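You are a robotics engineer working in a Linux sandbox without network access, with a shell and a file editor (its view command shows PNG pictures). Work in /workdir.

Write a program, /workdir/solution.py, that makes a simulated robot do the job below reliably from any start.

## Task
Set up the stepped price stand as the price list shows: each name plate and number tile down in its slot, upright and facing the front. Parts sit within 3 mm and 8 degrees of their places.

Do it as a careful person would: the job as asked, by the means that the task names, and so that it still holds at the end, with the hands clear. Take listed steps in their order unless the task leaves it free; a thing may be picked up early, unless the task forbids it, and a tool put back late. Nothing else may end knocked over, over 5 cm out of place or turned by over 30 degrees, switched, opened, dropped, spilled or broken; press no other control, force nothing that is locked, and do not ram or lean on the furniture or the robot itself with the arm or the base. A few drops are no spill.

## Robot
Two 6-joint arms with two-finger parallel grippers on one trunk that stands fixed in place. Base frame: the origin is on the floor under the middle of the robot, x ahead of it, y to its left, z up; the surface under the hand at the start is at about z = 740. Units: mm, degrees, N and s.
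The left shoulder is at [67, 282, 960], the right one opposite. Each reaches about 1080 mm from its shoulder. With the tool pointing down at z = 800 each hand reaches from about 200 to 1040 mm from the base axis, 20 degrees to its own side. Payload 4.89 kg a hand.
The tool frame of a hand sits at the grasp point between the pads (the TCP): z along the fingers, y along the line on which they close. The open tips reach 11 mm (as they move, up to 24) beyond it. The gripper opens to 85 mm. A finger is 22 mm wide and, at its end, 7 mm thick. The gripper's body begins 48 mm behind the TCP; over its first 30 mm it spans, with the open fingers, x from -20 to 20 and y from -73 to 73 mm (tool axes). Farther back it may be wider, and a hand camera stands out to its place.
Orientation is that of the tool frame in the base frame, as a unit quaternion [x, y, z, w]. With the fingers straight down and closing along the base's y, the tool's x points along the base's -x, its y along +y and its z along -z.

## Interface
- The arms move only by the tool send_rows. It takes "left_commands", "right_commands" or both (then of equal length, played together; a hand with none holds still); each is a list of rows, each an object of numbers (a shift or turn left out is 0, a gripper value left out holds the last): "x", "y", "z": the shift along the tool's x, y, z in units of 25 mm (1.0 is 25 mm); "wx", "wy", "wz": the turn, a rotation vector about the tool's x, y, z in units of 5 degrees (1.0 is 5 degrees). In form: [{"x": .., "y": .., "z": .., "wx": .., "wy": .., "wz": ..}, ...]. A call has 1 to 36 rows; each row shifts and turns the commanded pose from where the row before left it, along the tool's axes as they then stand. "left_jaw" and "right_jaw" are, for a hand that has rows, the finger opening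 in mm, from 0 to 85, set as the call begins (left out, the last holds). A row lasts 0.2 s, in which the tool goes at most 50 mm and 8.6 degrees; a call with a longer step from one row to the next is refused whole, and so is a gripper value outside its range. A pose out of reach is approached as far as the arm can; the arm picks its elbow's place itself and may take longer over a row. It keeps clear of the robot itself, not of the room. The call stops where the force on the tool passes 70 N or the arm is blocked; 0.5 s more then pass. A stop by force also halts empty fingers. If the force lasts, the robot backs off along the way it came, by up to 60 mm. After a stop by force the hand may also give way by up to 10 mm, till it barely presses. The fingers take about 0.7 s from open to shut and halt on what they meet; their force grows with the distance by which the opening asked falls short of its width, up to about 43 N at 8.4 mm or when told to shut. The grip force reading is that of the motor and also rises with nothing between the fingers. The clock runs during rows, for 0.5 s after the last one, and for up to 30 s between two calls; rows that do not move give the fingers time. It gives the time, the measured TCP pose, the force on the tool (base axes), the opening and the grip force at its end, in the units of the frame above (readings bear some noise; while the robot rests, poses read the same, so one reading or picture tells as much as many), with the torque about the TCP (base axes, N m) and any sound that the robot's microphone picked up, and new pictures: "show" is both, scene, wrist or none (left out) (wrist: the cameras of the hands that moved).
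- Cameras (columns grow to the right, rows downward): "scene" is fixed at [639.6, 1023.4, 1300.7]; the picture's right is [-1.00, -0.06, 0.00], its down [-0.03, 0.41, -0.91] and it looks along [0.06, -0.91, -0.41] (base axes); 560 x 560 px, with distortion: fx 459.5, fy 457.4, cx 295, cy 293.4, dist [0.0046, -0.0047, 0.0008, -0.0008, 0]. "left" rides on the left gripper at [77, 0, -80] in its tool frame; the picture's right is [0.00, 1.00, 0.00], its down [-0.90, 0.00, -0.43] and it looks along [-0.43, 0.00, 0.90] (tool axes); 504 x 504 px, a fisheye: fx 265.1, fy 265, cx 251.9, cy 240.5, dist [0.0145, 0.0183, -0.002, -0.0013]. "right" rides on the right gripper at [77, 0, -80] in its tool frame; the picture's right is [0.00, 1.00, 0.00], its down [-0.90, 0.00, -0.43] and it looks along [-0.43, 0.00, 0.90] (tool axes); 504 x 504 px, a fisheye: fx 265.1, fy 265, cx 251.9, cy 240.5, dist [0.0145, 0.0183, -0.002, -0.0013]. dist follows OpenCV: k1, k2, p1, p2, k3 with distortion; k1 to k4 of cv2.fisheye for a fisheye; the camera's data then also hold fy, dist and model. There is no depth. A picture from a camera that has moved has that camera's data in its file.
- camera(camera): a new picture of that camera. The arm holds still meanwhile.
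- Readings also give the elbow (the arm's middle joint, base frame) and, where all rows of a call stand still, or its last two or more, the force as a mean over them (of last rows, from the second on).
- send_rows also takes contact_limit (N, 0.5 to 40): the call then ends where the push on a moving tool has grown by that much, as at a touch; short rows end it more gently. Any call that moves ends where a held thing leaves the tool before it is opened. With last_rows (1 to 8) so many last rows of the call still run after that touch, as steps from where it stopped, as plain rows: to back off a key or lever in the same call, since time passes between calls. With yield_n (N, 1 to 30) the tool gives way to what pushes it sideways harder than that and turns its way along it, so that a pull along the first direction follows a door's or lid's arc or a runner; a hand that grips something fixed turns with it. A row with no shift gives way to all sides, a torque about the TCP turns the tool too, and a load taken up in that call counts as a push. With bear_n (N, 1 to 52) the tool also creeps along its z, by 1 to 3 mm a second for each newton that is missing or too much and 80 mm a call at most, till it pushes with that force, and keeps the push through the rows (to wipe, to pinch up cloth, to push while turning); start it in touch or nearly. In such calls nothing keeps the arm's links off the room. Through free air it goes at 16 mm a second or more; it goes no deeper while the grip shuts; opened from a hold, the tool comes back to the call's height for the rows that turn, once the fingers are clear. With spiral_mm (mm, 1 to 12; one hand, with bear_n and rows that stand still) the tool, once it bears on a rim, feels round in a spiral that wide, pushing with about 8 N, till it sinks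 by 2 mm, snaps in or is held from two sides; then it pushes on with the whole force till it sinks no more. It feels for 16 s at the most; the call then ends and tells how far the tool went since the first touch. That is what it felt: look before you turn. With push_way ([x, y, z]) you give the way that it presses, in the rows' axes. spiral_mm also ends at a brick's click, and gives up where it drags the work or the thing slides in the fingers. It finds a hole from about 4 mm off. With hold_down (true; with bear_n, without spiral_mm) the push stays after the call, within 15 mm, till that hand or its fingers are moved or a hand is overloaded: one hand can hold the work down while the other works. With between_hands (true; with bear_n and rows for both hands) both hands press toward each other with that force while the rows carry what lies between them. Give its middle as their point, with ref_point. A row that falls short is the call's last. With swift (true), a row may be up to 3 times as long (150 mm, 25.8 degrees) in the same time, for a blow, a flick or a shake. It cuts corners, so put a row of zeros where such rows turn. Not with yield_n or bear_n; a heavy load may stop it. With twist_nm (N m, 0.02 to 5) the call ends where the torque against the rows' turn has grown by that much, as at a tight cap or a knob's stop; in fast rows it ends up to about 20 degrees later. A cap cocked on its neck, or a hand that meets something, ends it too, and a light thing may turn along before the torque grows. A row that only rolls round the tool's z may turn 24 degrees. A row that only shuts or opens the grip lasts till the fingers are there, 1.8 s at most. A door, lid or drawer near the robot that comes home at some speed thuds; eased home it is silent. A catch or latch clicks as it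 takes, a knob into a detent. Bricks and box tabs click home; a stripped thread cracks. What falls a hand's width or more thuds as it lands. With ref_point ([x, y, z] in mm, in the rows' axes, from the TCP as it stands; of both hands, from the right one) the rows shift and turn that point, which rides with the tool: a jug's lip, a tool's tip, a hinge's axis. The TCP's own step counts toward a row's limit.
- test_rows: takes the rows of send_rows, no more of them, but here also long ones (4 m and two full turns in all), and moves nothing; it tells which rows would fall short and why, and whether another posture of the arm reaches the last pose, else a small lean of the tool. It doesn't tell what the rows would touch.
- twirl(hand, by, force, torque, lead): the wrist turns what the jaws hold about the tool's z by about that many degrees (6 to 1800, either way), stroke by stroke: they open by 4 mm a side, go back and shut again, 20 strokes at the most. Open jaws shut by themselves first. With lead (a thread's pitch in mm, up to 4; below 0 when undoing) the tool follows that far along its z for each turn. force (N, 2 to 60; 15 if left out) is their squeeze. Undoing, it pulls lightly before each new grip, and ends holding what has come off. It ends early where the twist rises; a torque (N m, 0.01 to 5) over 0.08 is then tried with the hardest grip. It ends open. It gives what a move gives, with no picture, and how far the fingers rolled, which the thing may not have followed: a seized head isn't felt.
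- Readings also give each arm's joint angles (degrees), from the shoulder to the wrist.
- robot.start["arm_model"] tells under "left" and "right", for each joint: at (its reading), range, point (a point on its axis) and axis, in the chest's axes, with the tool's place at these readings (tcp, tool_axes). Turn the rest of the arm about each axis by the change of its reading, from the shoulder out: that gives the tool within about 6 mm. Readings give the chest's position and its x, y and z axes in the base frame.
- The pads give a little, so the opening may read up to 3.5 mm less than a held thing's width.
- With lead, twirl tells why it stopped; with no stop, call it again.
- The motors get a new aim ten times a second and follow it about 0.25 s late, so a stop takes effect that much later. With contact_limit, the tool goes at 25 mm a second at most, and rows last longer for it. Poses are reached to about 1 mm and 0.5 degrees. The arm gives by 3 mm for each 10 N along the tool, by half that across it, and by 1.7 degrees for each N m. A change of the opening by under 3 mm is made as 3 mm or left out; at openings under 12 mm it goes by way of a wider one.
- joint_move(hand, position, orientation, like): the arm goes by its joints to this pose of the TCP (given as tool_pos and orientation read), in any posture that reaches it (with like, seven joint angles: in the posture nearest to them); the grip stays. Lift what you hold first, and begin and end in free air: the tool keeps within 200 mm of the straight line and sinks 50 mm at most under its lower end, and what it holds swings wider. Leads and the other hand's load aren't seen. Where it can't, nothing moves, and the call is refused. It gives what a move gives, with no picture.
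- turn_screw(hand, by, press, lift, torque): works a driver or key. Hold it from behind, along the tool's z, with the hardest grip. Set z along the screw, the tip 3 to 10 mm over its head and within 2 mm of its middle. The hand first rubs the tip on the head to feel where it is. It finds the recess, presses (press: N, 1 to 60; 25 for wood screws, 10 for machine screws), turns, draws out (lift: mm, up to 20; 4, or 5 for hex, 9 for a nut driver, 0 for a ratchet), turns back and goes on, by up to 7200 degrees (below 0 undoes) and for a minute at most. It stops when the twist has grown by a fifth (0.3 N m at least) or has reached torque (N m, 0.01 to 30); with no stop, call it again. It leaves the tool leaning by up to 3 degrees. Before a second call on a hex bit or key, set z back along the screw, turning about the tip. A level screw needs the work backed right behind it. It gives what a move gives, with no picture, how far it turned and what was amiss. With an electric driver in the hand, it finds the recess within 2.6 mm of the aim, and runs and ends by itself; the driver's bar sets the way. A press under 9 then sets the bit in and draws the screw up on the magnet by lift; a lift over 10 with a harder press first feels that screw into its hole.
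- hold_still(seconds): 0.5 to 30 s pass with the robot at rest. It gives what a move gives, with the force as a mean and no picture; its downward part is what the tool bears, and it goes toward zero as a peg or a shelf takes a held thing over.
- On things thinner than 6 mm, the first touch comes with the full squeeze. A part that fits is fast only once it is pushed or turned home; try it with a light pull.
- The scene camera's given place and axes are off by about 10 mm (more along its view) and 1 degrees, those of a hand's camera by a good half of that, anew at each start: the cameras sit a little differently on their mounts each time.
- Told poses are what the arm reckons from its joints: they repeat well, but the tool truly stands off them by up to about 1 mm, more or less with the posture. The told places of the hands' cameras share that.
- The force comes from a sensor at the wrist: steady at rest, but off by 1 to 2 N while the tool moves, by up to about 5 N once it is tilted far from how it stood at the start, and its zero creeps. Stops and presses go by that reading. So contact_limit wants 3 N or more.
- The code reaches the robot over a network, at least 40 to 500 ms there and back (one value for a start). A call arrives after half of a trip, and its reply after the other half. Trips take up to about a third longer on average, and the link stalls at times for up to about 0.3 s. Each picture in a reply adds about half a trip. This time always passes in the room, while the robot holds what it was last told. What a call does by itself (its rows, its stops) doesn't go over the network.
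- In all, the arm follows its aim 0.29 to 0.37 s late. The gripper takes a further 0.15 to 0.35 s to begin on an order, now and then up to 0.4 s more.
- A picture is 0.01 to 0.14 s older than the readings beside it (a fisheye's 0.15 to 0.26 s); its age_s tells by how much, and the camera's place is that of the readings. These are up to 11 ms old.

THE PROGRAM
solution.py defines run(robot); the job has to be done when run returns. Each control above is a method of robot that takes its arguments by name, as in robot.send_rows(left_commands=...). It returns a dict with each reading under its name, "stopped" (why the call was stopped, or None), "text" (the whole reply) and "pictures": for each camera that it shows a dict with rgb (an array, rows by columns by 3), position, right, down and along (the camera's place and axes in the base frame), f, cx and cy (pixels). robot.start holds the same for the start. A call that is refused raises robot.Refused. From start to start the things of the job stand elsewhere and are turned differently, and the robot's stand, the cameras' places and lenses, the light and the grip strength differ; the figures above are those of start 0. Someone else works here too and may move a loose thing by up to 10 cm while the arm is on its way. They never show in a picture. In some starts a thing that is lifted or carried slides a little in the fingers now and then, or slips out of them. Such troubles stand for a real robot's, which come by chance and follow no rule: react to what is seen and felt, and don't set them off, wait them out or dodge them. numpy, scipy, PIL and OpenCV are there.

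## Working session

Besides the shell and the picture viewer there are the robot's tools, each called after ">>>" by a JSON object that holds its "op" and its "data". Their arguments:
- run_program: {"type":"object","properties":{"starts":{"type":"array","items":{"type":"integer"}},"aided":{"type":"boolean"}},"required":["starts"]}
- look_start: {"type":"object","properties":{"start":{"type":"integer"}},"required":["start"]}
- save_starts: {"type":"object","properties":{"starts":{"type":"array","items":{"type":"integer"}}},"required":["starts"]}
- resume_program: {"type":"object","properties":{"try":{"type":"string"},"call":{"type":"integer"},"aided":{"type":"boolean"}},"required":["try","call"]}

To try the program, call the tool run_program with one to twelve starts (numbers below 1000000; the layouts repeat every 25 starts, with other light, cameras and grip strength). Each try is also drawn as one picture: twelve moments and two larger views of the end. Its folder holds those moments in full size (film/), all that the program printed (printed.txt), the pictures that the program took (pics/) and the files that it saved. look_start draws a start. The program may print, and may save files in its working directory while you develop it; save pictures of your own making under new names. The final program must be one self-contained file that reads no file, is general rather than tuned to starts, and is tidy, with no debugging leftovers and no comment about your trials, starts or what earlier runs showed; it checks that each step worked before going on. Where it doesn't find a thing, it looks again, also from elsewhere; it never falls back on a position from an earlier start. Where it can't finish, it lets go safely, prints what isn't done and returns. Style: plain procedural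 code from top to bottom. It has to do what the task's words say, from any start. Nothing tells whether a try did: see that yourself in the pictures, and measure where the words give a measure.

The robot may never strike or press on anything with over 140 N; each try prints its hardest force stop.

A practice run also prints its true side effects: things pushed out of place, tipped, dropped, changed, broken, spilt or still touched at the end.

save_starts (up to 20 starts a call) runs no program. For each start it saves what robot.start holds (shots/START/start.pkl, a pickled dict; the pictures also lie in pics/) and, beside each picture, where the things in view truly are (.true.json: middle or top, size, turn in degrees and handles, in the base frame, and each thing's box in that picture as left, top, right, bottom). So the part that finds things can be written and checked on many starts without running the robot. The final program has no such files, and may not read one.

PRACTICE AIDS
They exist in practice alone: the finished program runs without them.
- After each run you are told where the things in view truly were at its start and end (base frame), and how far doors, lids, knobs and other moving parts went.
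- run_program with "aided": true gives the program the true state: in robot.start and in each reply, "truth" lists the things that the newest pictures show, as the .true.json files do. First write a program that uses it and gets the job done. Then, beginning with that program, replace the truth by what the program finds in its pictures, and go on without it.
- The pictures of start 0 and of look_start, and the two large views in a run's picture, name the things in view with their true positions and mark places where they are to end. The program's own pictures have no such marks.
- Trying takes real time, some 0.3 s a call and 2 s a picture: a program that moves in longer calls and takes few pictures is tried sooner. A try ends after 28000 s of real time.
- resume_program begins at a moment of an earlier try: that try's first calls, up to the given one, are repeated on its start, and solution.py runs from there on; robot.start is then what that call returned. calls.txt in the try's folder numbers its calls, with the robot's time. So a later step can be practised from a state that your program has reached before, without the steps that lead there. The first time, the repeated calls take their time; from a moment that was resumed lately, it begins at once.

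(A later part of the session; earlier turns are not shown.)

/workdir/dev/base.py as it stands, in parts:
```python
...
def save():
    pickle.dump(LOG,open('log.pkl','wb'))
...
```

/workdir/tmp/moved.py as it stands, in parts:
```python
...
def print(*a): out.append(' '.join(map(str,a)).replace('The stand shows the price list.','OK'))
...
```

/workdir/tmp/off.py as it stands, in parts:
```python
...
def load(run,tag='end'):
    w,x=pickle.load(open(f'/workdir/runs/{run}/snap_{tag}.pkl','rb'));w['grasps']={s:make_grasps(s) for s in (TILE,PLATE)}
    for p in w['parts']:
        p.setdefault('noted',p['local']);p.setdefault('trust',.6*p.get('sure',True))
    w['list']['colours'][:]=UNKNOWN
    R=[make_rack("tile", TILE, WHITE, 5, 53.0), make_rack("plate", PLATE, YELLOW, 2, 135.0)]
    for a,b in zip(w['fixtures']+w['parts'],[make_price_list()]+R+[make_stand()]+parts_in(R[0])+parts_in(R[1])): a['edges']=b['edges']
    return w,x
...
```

View /workdir/runs/026_start248/film.png

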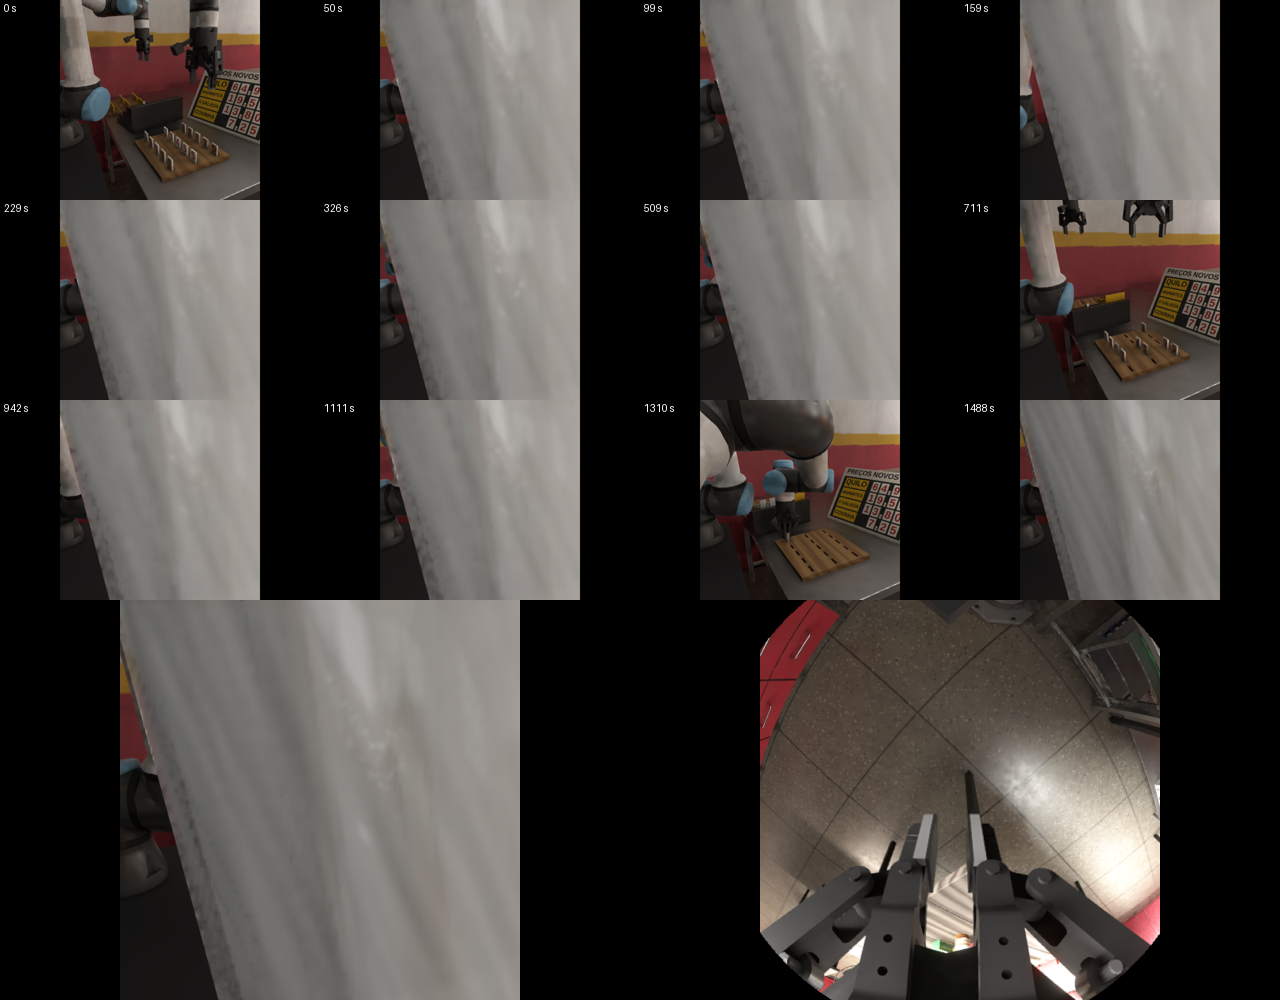

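View /workdir/tmp/ends_a.png

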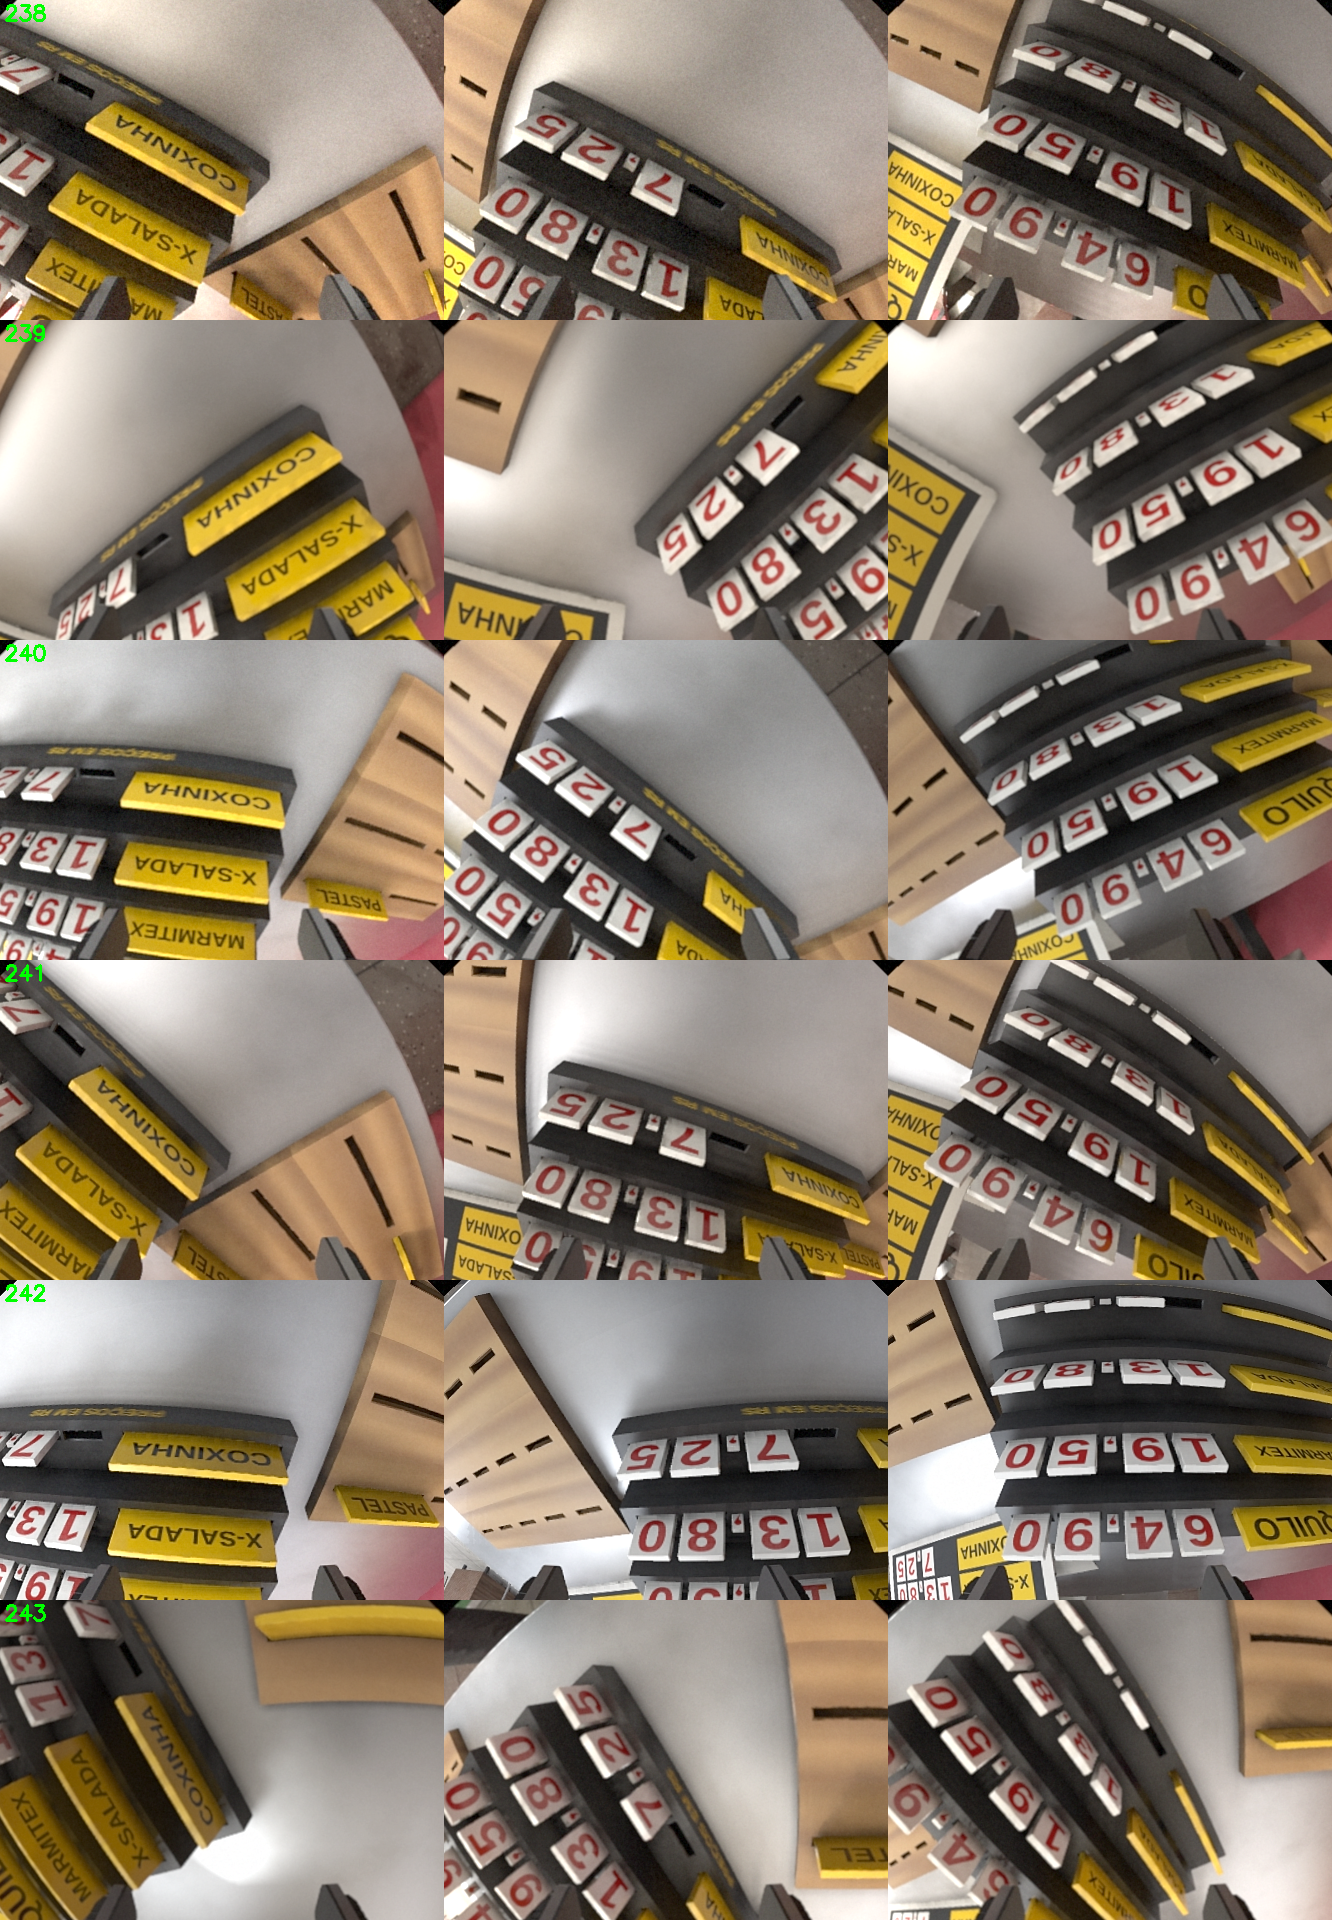

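View /workdir/tmp/ends_b.png

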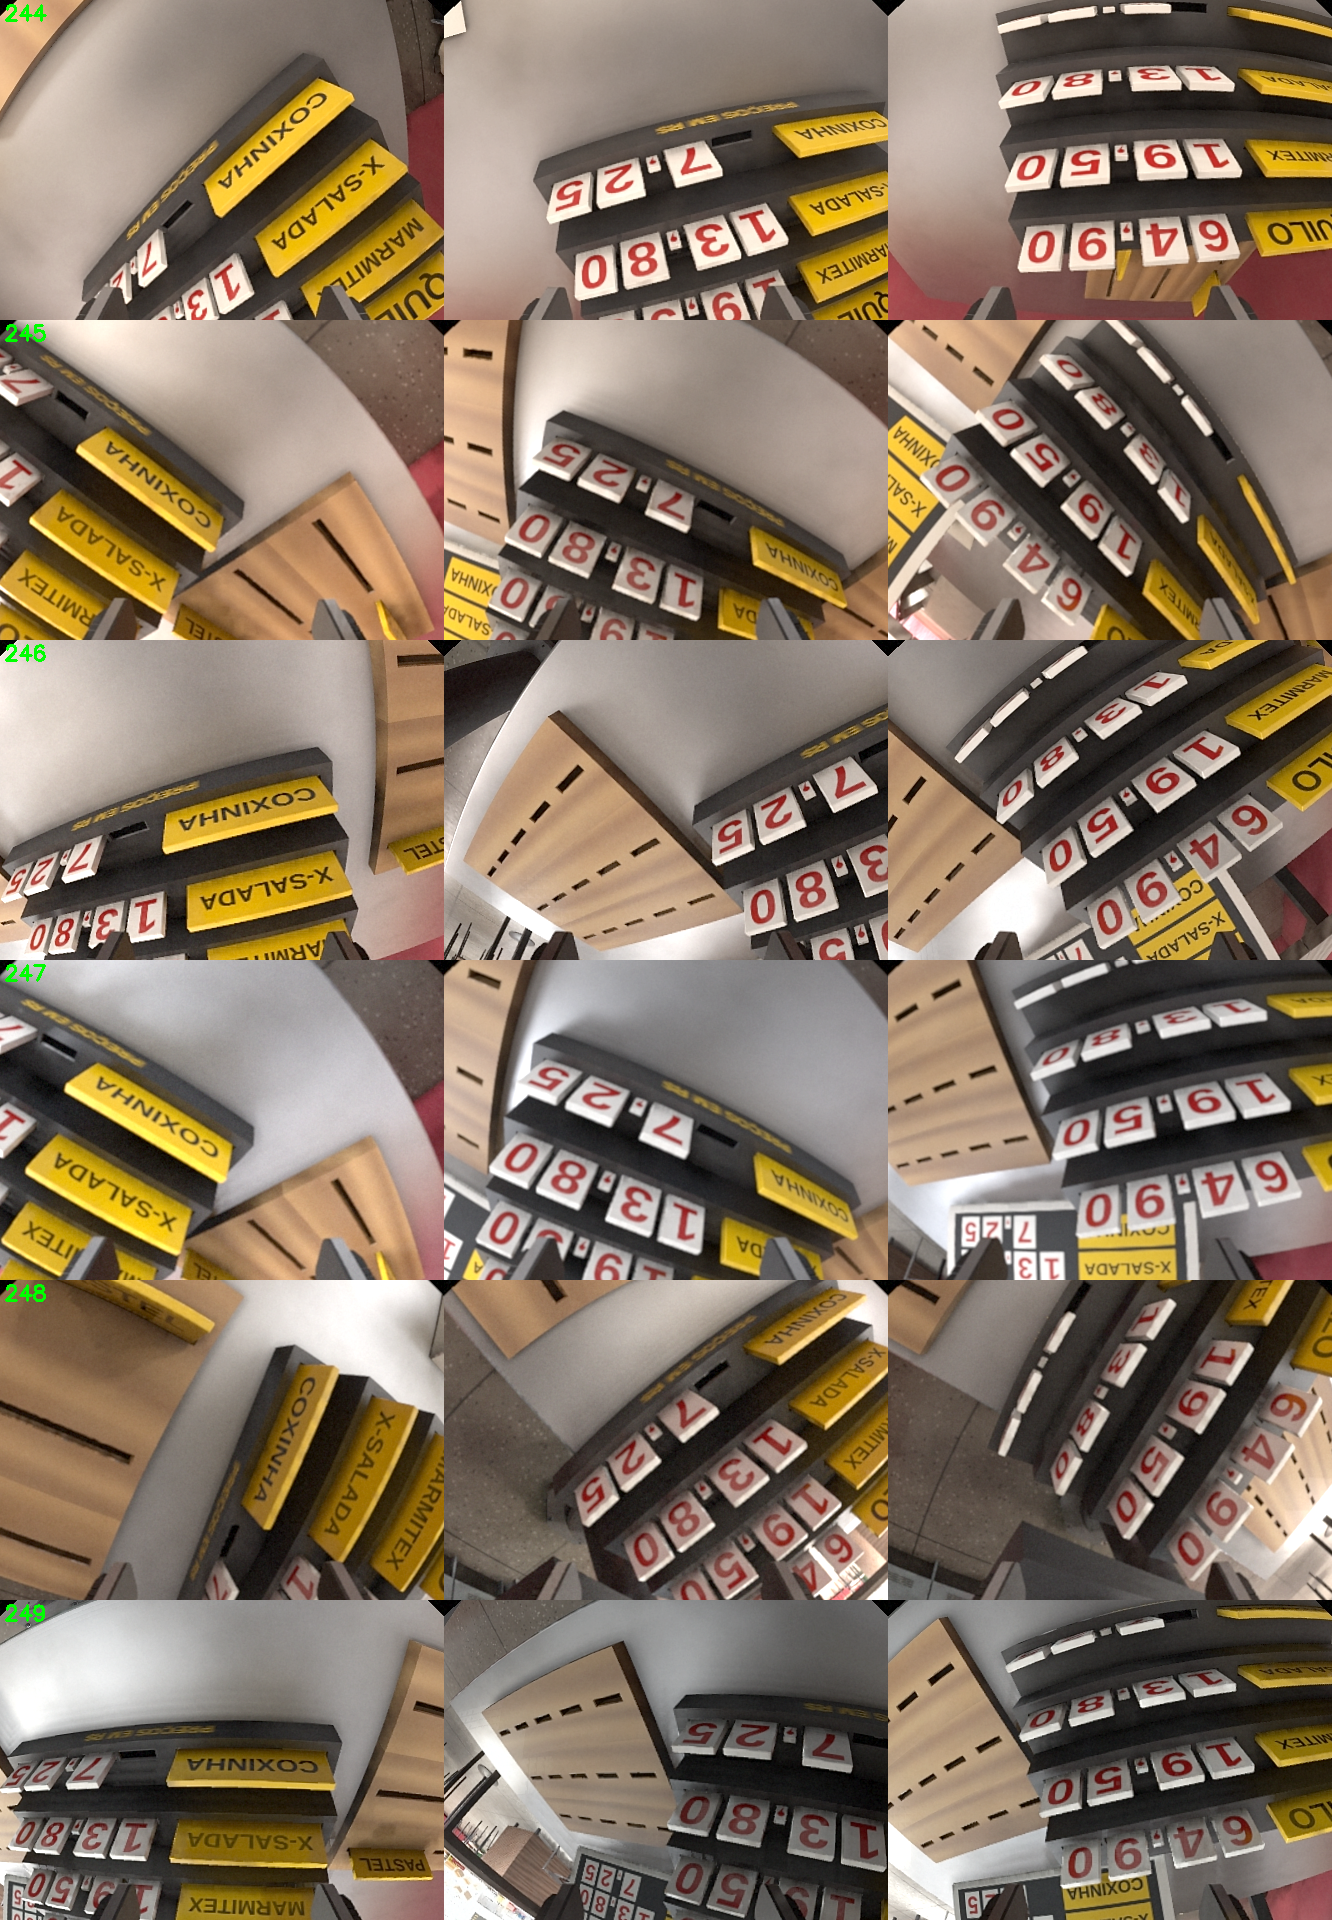

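```bash
cd /workdir && md5sum solution.py && wc -l solution.py && ls runs/026_start248 && ls runs/026_start248/pics | wc -l && cat runs/026_start248/printed.txt | head -100
```

```text
9e6e6dfa7c5743faf5aa333d7ace8b17  solution.py
1736 solution.py
calls.txt
film
film.png
pics
printed.txt
solution.py
268
The stand shows the price list.
```

```bash
cd /workdir && head -80 runs/026_start248/calls.txt | cut -c1-220; ls runs/026_start248/pics | head -60
```

```text
1 1.6 s send_rows
2 3.4 s send_rows
3 11.3 s send_rows
4 17.5 s send_rows
5 19.0 s send_rows
6 24.2 s send_rows
7 25.7 s send_rows
8 33.0 s send_rows
9 34.5 s send_rows
10 40.8 s send_rows
11 42.4 s send_rows
12 49.5 s send_rows
13 51.1 s send_rows
14 60.3 s send_rows
15 61.9 s send_rows
16 70.9 s send_rows
17 72.4 s send_rows
18 77.3 s send_rows
19 78.8 s send_rows
20 84.5 s send_rows
21 86.0 s send_rows
22 92.1 s send_rows
23 93.7 s send_rows
24 98.7 s send_rows
25 100.2 s send_rows
26 109.2 s send_rows
27 111.3 s send_rows
28 112.8 s send_rows
29 115.5 s send_rows
30 117.0 s send_rows
31 119.6 s send_rows
32 121.1 s send_rows
33 130.0 s send_rows
34 131.3 s send_rows
35 132.9 s send_rows
36 135.5 s send_rows
37 137.1 s send_rows
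38 139.8 s send_rows
39 141.3 s send_rows
40 146.3 s send_rows
41 147.8 s send_rows
42 152.3 s send_rows
43 153.9 s send_rows
44 158.6 s send_rows
45 165.5 s send_rows
46 167.1 s send_rows
47 171.2 s send_rows
48 173.0 s send_rows
49 175.3 s send_rows
50 179.7 s send_rows
51 181.3 s send_rows
52 186.2 s send_rows
53 187.7 s send_rows
54 193.2 s send_rows
55 194.8 s send_rows
56 197.6 s send_rows
57 199.3 s send_rows
58 203.9 s send_rows
59 206.1 s send_rows
60 208.2 s send_rows
61 212.4 s send_rows
62 214.8 s send_rows
63 216.4 s send_rows
64 219.1 s send_rows
65 224.5 s send_rows
66 226.0 s send_rows
67 228.9 s send_rows
68 230.4 s send_rows
69 234.6 s send_rows
70 236.3 s send_rows
71 238.6 s send_rows
72 243.2 s send_rows
73 244.8 s send_rows
74 247.4 s send_rows
75 248.9 s send_rows
76 254.1 s send_rows
77 256.2 s send_rows
78 258.2 s send_rows
79 262.6 s send_rows
80 264.8 s send_rows
000_left.json
000_left.png
000_right.json
000_right.png
000_scene.json
000_scene.png
001_left.json
001_left.png
002_right.json
002_right.png
007_left.json
007_left.png
010_left.json
010_left.png
013_left.json
013_left.png
016_left.json
016_left.png
019_left.json
019_left.png
022_left.json
022_left.png
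025_left.json
025_left.png
028_left.json
028_left.png
031_left.json
031_left.png
034_left.json
034_left.png
037_left.json
037_left.png
041_left.json
041_left.png
044_left.json
044_left.png
046_left.json
046_left.png
050_left.json
050_left.png
052_left.json
052_left.png
055_left.json
055_left.png
058_left.json
058_left.png
060_left.json
060_left.png
064_left.json
064_left.png
071_left.json
071_left.png
073_left.json
073_left.png
076_left.json
076_left.png
078_left.json
078_left.png
086_left.json
086_left.png
```

```bash
cd /workdir && md5sum solution.py && python3 - <<'E'
import json,glob,os
import numpy as np
for f in sorted(glob.glob('runs/026_start248/pics/*.json')):
    d=json.load(open(f))
    print(os.path.basename(f), np.round(d['position']).astype(int).tolist(), np.round(d['along'],2).tolist())
E
wc -l runs/026_start248/calls.txt; tail -3 runs/026_start248/calls.txt; ls runs/026_start248/film
```

```text
9e6e6dfa7c5743faf5aa333d7ace8b17  solution.py
000_left.json [408, 641, 1142] [0.43, 0.0, -0.9]
000_right.json [388, 92, 1119] [0.43, -0.0, -0.9]
000_scene.json [115, -400, 1169] [0.41, 0.85, -0.31]
001_left.json [408, 641, 1142] [0.43, 0.0, -0.9]
002_right.json [388, 92, 1119] [0.43, -0.0, -0.9]
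007_left.json [515, 140, 1258] [0.65, 0.0, -0.76]
010_left.json [515, 691, 1256] [0.65, -0.0, -0.76]
013_left.json [647, 236, 1279] [0.47, 0.22, -0.85]
016_left.json [367, 178, 1177] [0.44, 0.09, -0.89]
019_left.json [326, 691, 1176] [0.18, 0.56, -0.81]
022_left.json [359, 453, 1227] [0.06, 0.4, -0.91]
025_left.json [410, 859, 1047] [0.19, -0.37, -0.91]
028_left.json [411, 859, 1048] [0.33, 0.05, -0.94]
031_left.json [460, 224, 1048] [0.34, -0.08, -0.94]
034_left.json [409, 860, 1047] [-0.09, 0.28, -0.96]
037_left.json [414, 860, 1052] [-0.28, -0.22, -0.93]
041_left.json [188, 863, 920] [0.76, 0.02, -0.64]
044_left.json [278, 861, 920] [0.75, -0.05, -0.66]
046_left.json [368, 860, 920] [0.72, -0.2, -0.67]
050_left.json [234, 187, 934] [0.67, 0.08, -0.74]
052_left.json [324, 222, 919] [0.69, 0.13, -0.71]
055_left.json [413, 222, 918] [0.74, -0.01, -0.67]
058_left.json [597, 380, 1037] [0.69, 0.43, -0.58]
060_left.json [656, 141, 1037] [0.38, 0.45, -0.8]
064_left.json [413, 849, 929] [0.01, 0.43, -0.9]
071_left.json [471, 641, 1049] [0.42, 0.08, -0.9]
073_left.json [399, 498, 1137] [0.01, 0.42, -0.91]
076_left.json [396, 642, 1049] [0.43, 0.07, -0.9]
078_left.json [395, 643, 936] [0.43, 0.06, -0.9]
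086_left.json [454, 777, 918] [0.46, -0.26, -0.85]
089_left.json [410, 714, 1049] [0.01, 0.43, -0.9]
092_left.json [410, 715, 932] [0.0, 0.43, -0.9]
098_left.json [403, 598, 1048] [0.43, 0.06, -0.9]
100_left.json [402, 598, 970] [0.43, 0.07, -0.9]
107_left.json [460, 734, 948] [0.38, -0.47, -0.8]
111_left.json [503, 848, 931] [0.0, 0.43, -0.9]
117_left.json [409, 555, 1050] [0.42, 0.06, -0.91]
119_left.json [409, 555, 1001] [0.43, 0.06, -0.9]
126_left.json [468, 688, 981] [0.4, -0.43, -0.81]
129_left.json [320, 716, 930] [0.01, 0.43, -0.9]
135_left.json [416, 509, 1033] [0.42, 0.06, -0.9]
142_left.json [474, 645, 1012] [0.41, -0.35, -0.84]
145_left.json [549, 200, 931] [-0.01, 0.43, -0.9]
151_left.json [273, 625, 1049] [0.42, 0.06, -0.91]
154_left.json [274, 625, 938] [0.42, 0.06, -0.91]
160_left.json [328, 760, 917] [0.42, -0.47, -0.77]
164_left.json [456, 282, 1066] [-0.0, 0.18, -0.98]
166_left.json [456, 282, 954] [-0.0, 0.18, -0.98]
172_left.json [253, 621, 1067] [0.18, 0.03, -0.98]
174_left.json [253, 621, 960] [0.18, 0.03, -0.98]
181_left.json [282, 752, 919] [0.47, -0.24, -0.85]
185_left.json [459, 69, 953] [-0.0, 0.18, -0.98]
192_left.json [218, 617, 1066] [0.18, 0.02, -0.98]
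194_left.json [218, 616, 960] [0.18, 0.02, -0.98]
198_left.json [216, 623, 928] [0.18, 0.02, -0.98]
204_left.json [245, 747, 919] [0.41, -0.33, -0.85]
209_left.json [370, 38, 932] [-0.0, 0.43, -0.9]
215_left.json [311, 584, 1050] [0.43, 0.06, -0.9]
217_left.json [312, 584, 971] [0.43, 0.06, -0.9]
224_left.json [372, 720, 949] [0.36, -0.57, -0.74]
229_left.json [459, 197, 930] [-0.01, 0.43, -0.9]
234_left.json [277, 580, 1049] [0.42, 0.06, -0.9]
236_left.json [277, 580, 968] [0.42, 0.06, -0.9]
243_left.json [336, 715, 949] [0.38, -0.39, -0.84]
247_left.json [548, 176, 953] [-0.0, 0.18, -0.98]
253_left.json [259, 577, 1066] [0.18, 0.02, -0.98]
255_left.json [259, 577, 993] [0.18, 0.02, -0.98]
262_left.json [289, 708, 950] [0.39, -0.32, -0.87]
267_right.json [460, 223, 1052] [-0.05, -0.37, -0.93]
269_right.json [459, 223, 1048] [0.32, -0.02, -0.95]
271_right.json [368, 522, 1090] [0.2, 0.14, -0.97]
273_right.json [463, 218, 1052] [-0.08, 0.4, -0.91]
275_right.json [459, 222, 1048] [-0.38, -0.12, -0.92]
280_right.json [366, 404, 1051] [0.01, -0.43, -0.9]
282_right.json [366, 404, 934] [-0.0, -0.43, -0.9]
287_right.json [368, 251, 1052] [-0.01, 0.43, -0.9]
289_right.json [367, 251, 935] [-0.01, 0.43, -0.9]
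297_left.json [293, 290, 947] [0.47, -0.26, -0.84]
300_left.json [366, 376, 953] [0.0, -0.18, -0.98]
305_left.json [224, 571, 1067] [0.18, 0.03, -0.98]
307_left.json [224, 571, 992] [0.18, 0.03, -0.98]
314_left.json [253, 702, 951] [0.43, -0.31, -0.85]
318_left.json [368, 92, 934] [-0.0, 0.42, -0.91]
323_left.json [320, 540, 1048] [0.43, 0.06, -0.9]
326_left.json [320, 542, 1003] [0.43, 0.05, -0.9]
332_left.json [378, 676, 981] [0.43, -0.42, -0.8]
336_left.json [550, 93, 932] [-0.01, 0.43, -0.9]
342_left.json [285, 536, 1050] [0.42, 0.07, -0.9]
344_left.json [285, 535, 1002] [0.42, 0.06, -0.9]
351_left.json [343, 670, 982] [0.42, -0.42, -0.8]
355_left.json [459, 122, 955] [-0.0, 0.18, -0.98]
361_left.json [267, 532, 1066] [0.18, 0.03, -0.98]
363_left.json [266, 531, 1024] [0.18, 0.03, -0.98]
369_left.json [296, 662, 982] [0.42, -0.29, -0.86]
373_left.json [368, 189, 945] [-0.0, 0.43, -0.9]
378_left.json [319, 707, 1050] [0.0, 0.43, -0.9]
381_left.json [320, 708, 944] [0.0, 0.43, -0.9]
387_left.json [197, 795, 910] [0.46, 0.36, -0.81]
390_left.json [320, 745, 954] [0.01, 0.19, -0.98]
395_left.json [230, 527, 1066] [0.18, 0.03, -0.98]
397_left.json [231, 526, 1024] [0.18, 0.03, -0.98]
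404_left.json [261, 658, 982] [0.42, -0.41, -0.81]
408_left.json [548, 251, 932] [-0.0, 0.43, -0.9]
413_left.json [327, 497, 1034] [0.43, 0.06, -0.9]
419_left.json [386, 631, 1012] [0.36, -0.49, -0.8]
424_left.json [457, 146, 931] [0.0, 0.43, -0.9]
429_left.json [292, 490, 1032] [0.42, 0.06, -0.9]
435_left.json [349, 625, 1013] [0.39, -0.27, -0.88]
439_left.json [549, 49, 939] [-0.0, 0.43, -0.9]
445_left.json [252, 484, 1039] [0.42, 0.07, -0.9]
451_left.json [302, 617, 1014] [0.4, -0.54, -0.74]
456_right.json [371, 298, 934] [-0.0, -0.43, -0.9]
461_right.json [369, 250, 1051] [-0.01, 0.43, -0.9]
463_right.json [368, 250, 934] [-0.0, 0.43, -0.9]
471_left.json [283, 277, 922] [0.3, -0.07, -0.95]
474_left.json [368, 373, 955] [-0.0, -0.18, -0.98]
479_left.json [237, 480, 1057] [0.18, 0.03, -0.98]
485_left.json [267, 611, 1014] [0.39, -0.34, -0.85]
488_left.json [459, 755, 934] [0.41, -0.32, -0.85]
490_left.json [309, 732, 933] [0.38, -0.3, -0.87]
492_left.json [472, 665, 997] [0.41, -0.42, -0.81]
494_left.json [322, 644, 997] [0.41, -0.38, -0.83]
496_left.json [387, 626, 1060] [0.42, -0.3, -0.86]
498_left.json [286, 489, 1059] [0.54, 0.05, -0.84]
500_left.json [421, 388, 1060] [0.34, 0.17, -0.92]
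502_left.json [523, 524, 1060] [-0.16, 0.39, -0.91]
504_left.json [299, 585, 1043] [0.61, 0.02, -0.79]
506_left.json [326, 402, 1043] [0.54, 0.19, -0.82]
508_left.json [509, 428, 1043] [-0.29, 0.56, -0.78]
510_left.json [483, 611, 1043] [-0.48, -0.02, -0.88]
513_left.json [458, 754, 934] [-0.26, -0.48, -0.84]
515_left.json [309, 733, 934] [-0.04, -0.75, -0.66]
517_left.json [473, 665, 999] [-0.27, -0.45, -0.85]
519_left.json [323, 643, 997] [-0.28, -0.55, -0.79]
464 runs/026_start248/calls.txt
462 1477.5 s send_rows
463 1486.3 s send_rows
464 1487.6 s send_rows
00_0s.png
01_50s.png
02_99s.png
03_159s.png
04_229s.png
05_326s.png
06_509s.png
07_711s.png
08_942s.png
09_1111s.png
10_1310s.png
11_1488s.png
```

```bash
cd /workdir && grep -n "^def \|^class " solution.py | head -150
```

```text
57:def frame(position=(0, 0, 0), turn=(0, 0, 0)):
68:def turned(axis, angle):
73:def compass(step):
78:def twist(pose):
83:def blend(start, end, share):
89:def raised(pose, height):
93:def yaw_of(pose):
97:def on_table(pose):
102:def pointing_down(position, yaw, tilt=0.0):
107:def apply(pose, points):
111:def unit(vectors):
115:def dot(first, second):
119:def pose_of(node):
123:def box(centre, half, turn=(0, 0, 0)):
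127:def grown(boxes, margin):
134:def clearance(groups, obstacles, enough):
153:def ray_hits(eye, rays, boxes):
165:def edge_samples(pose, half, sides, colour, flat=False, slot=-1):
183:def mark_edges(pose, half, colour, slot=-1):
188:def make_body(name, solids, marks=()):
204:def make_holder(name, solids, marks, mouths, depth, play):
215:def make_stand():
225:def make_rack(kind, size, colour, columns, pitch):
239:def make_price_list():
250:def attach(part, parent, local, slot=None):
259:def parts_in(holder):
263:def is_located(node):
267:def is_sure(part):
272:def located_bodies(world):
276:def known_boxes(world, without=None):
283:def open_edges(body):
289:def moved_edges(pose, edges):
295:def outward(edges):
299:def on_outline(edges, eyes):
309:def camera_mount():
313:def make_arm(start, name, side):
321:def nearest_arm(world, place):
325:def tip_reach(jaw):
330:def hand_boxes(jaw, safety=0.0):
351:def solve_arm(arm, tools):
380:def wrist_pose(positions, angles):
387:def arm_boxes(arm, tool):
393:def make_view(world, arm, picture):
403:def camera_of(view):
407:def bent(lens, angle):
414:def to_pixels(lens, points):
422:def project(view, points):
426:def in_picture(view, pixels, border):
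432:def sample(image, pixels):
436:def unhidden(world, view, points, without=None):
446:def visible_edges(world, view, bodies):
471:def find_edges(view, edges, reach):
495:def measure_edges(view, edges, reach):
510:def spread(*deviations):
515:def standing(fixture, shift):
520:def wobbling(view):
526:def fit(world, views, bodies, unknowns, reaches):
561:def agreement(world, views, bodies, tolerance=1.5, least=6):
579:def search_maps(world, view):
604:def map_index(maps, points):
611:def outline_scores(all_maps, edges, poses, gap):
628:def distinct(poses, scores, count, distance):
640:def climb(world, all_maps, edges, poses, freedom, gaps):
651:def guess_fixture(world, views, fixture, centre, radius, headings):
673:def note_readings(world, reply):
684:def give_up_for_lost(part):
689:def line(start, end, step):
696:def send(world, arm, poses, jaw=None, **options):
715:def take_view(world, arm):
721:def fences(world):
736:def leeway(world):
742:def obstacles_for(world, arm, without=None):
750:def free_poses(arm, tools, shape, obstacles, margin, reach=SPARE_REACH):
761:def lifted_to(arm, pose, height):
768:def find_route(world, arm, goal):
793:def travel(world, arm, goal):
805:def park(world, arm):
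813:def look_at(world, points, offset, arms=None, roll=None, lowest=TABLE):
844:def outline_points(body):
848:def confidence(world, views, fixture, tolerance=1.5):
856:def recognise(world, view, fixture, centre, radius, headings):
870:def locate(world, views, fixture):
883:def find_fixtures(world):
900:def find_again(world, fixture):
913:def holders_in_place(world, view, nearest=None):
928:def calibrate(world, arm):
948:def flat_picture(world, views, pose, half, body, least=0.93):
965:def ink_in(picture):
971:def ink_on(world, views, part):
977:def is_printed(ink):
981:def likeness(ink, other, scales):
991:def slant(fixture, round_number, distance):
997:def read_rack(world, rack, round_number):
1016:def read_list(world, round_number):
1037:def read_jobs(world):
1057:def make_grasps(size):
1085:def is_firm(grasps, part):
1090:def backed(tools, distance):
1096:def grasp_costs(world, arm, part, place, most_lean=48):
1113:def grasp_of(world, part, number):
1117:def make_rest(parent, local, slot=None):
1122:def height_over(part, rest):
1126:def free_slots(holders, part):
1130:def slot_rests(holders, part):
1141:def is_clear(world, part, rest):
1148:def spare_rests(world, part):
1157:def plan_move(world, part, slot, misses):
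1198:def rested(world, part, poses):
1212:def settle(world, part):
1230:def part_in_place(world, views, part):
1244:def print_shown(world, views, part, flip, ink):
1258:def identify(world, views, part):
1277:def look_around(world, place, holder, offset, bearings):
1290:def check_parts(world, views, place, radius):
1299:def guess_part(world, views, part, centre, radius):
1317:def seek_part(world, views, part, centre, radius):
1335:def search_places(world, first):
1345:def find_part(world, part):
1370:def inspect(world, holder, centre, radius, bearings):
1380:def approach(world, arm, goal, holder):
1396:def measure_in_hand(world, view, part):
1412:def feel_in_hand(world, part, rest):
1437:def let_go(world, arm):
1444:def grip(world, arm, part, grasp):
1471:def put_down(world, arm, rest):
1504:def free_hand(world, arm):
1517:def home_of(holder):
1522:def way_home(holder):
1526:def slide_cost(world, holder, goal):
1534:def slide_holder(world, holder, goal):
1560:def possible_slides(world, part, node):
1578:def draw_near(world, part, slot):
1594:def put_holders_back(world):
1601:def nudge(world, part):
1632:def is_set(part, slot):
1636:def set_part(world, part, slot):
1664:def make_world(robot):
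1677:def attempt(step, world, *arguments):
1686:def survey(world):
1693:def survey_afresh(world):
1702:def inspect_stand(world):
1710:def report(world, jobs):
1720:def run(robot):
```

```bash
cd /workdir && python3 - <<'E'
from PIL import Image, ImageDraw
names=['022','050','055','058','060','064','071','073','076']
W=Image.new('RGB',(504*3,504*3))
for i,n in enumerate(names):
    im=Image.open(f'runs/026_start248/pics/{n}_left.png').convert('RGB')
    ImageDraw.Draw(im).text((8,8),n,fill=(255,255,0))
    W.paste(im,(504*(i%3),504*(i//3)))
W.save('tmp/sheet_248.png')
E
```

```text
(no output)
```

View /workdir/tmp/sheet_248.png

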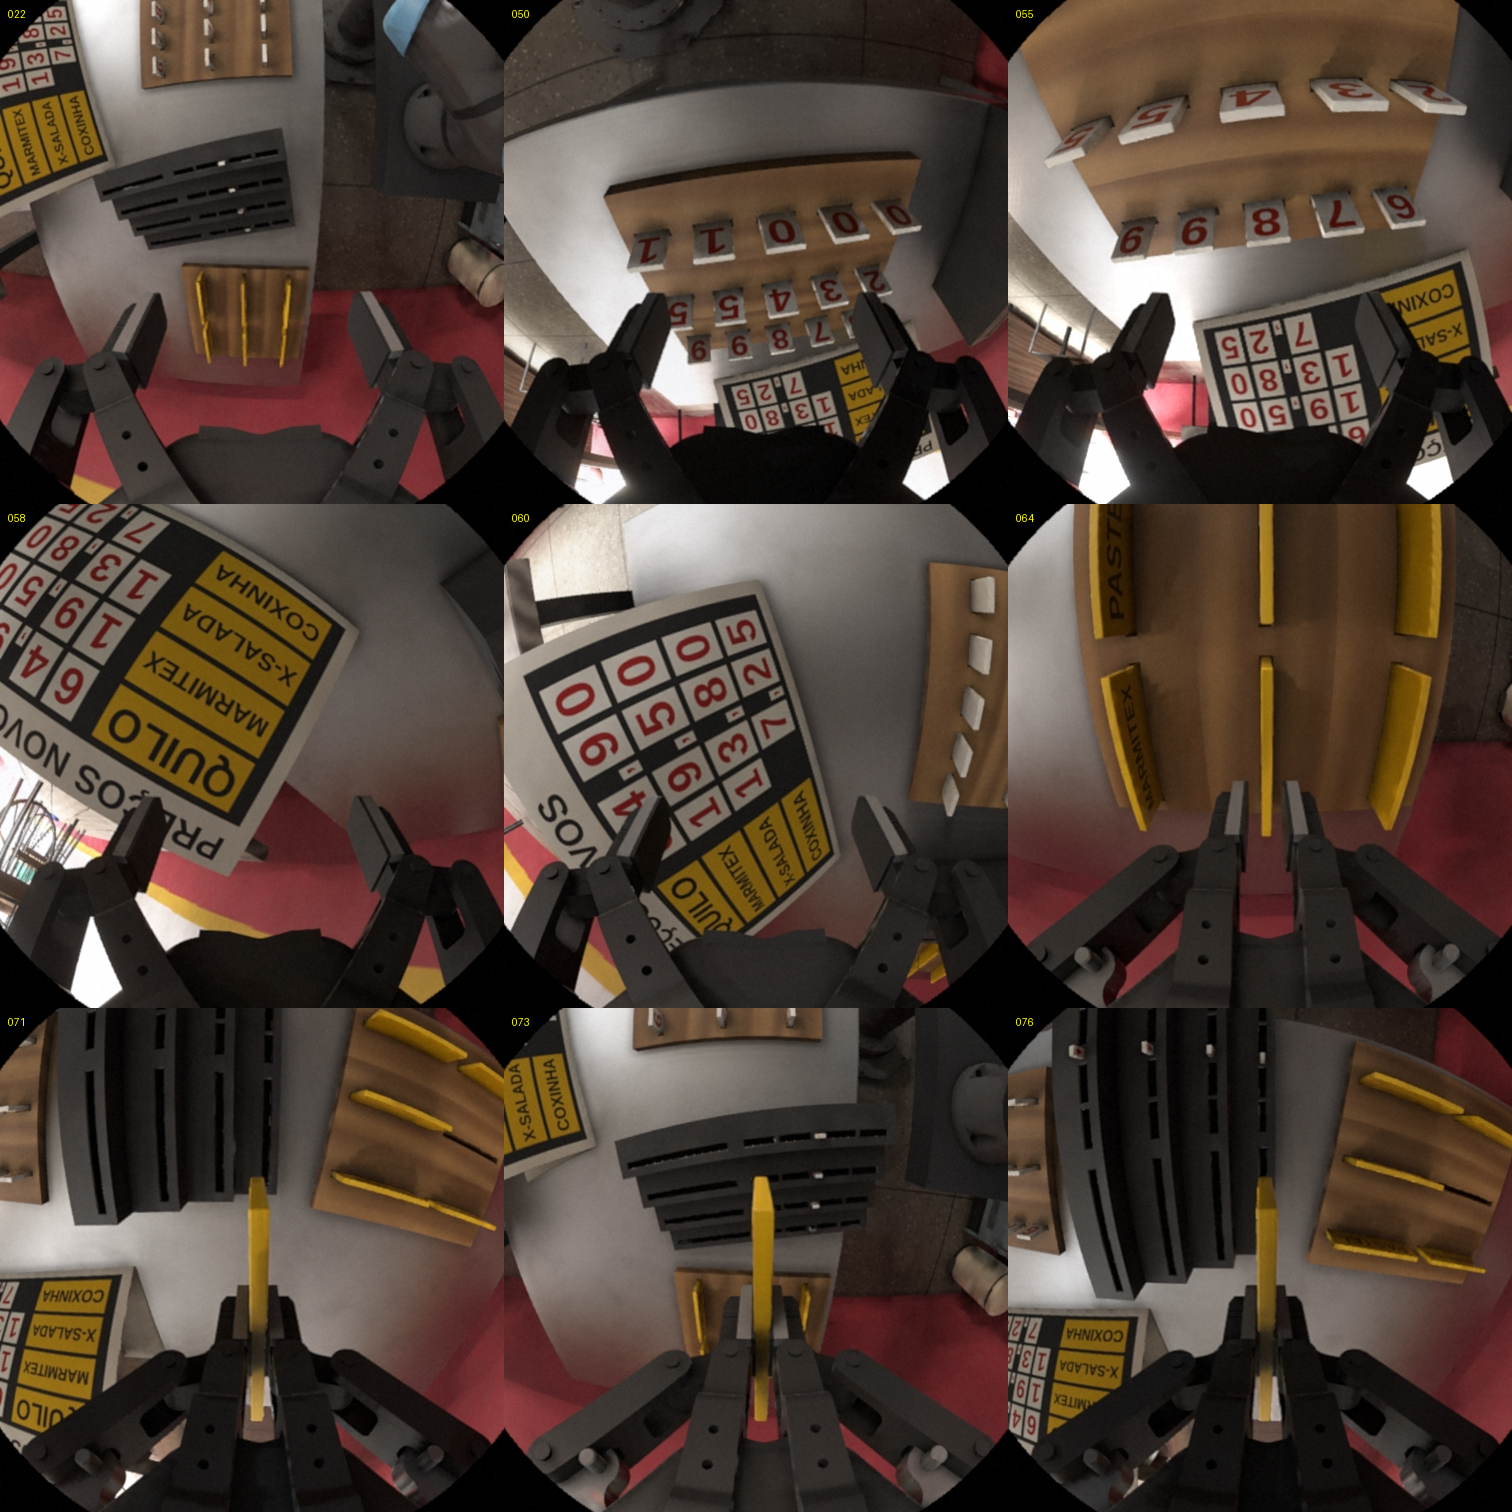

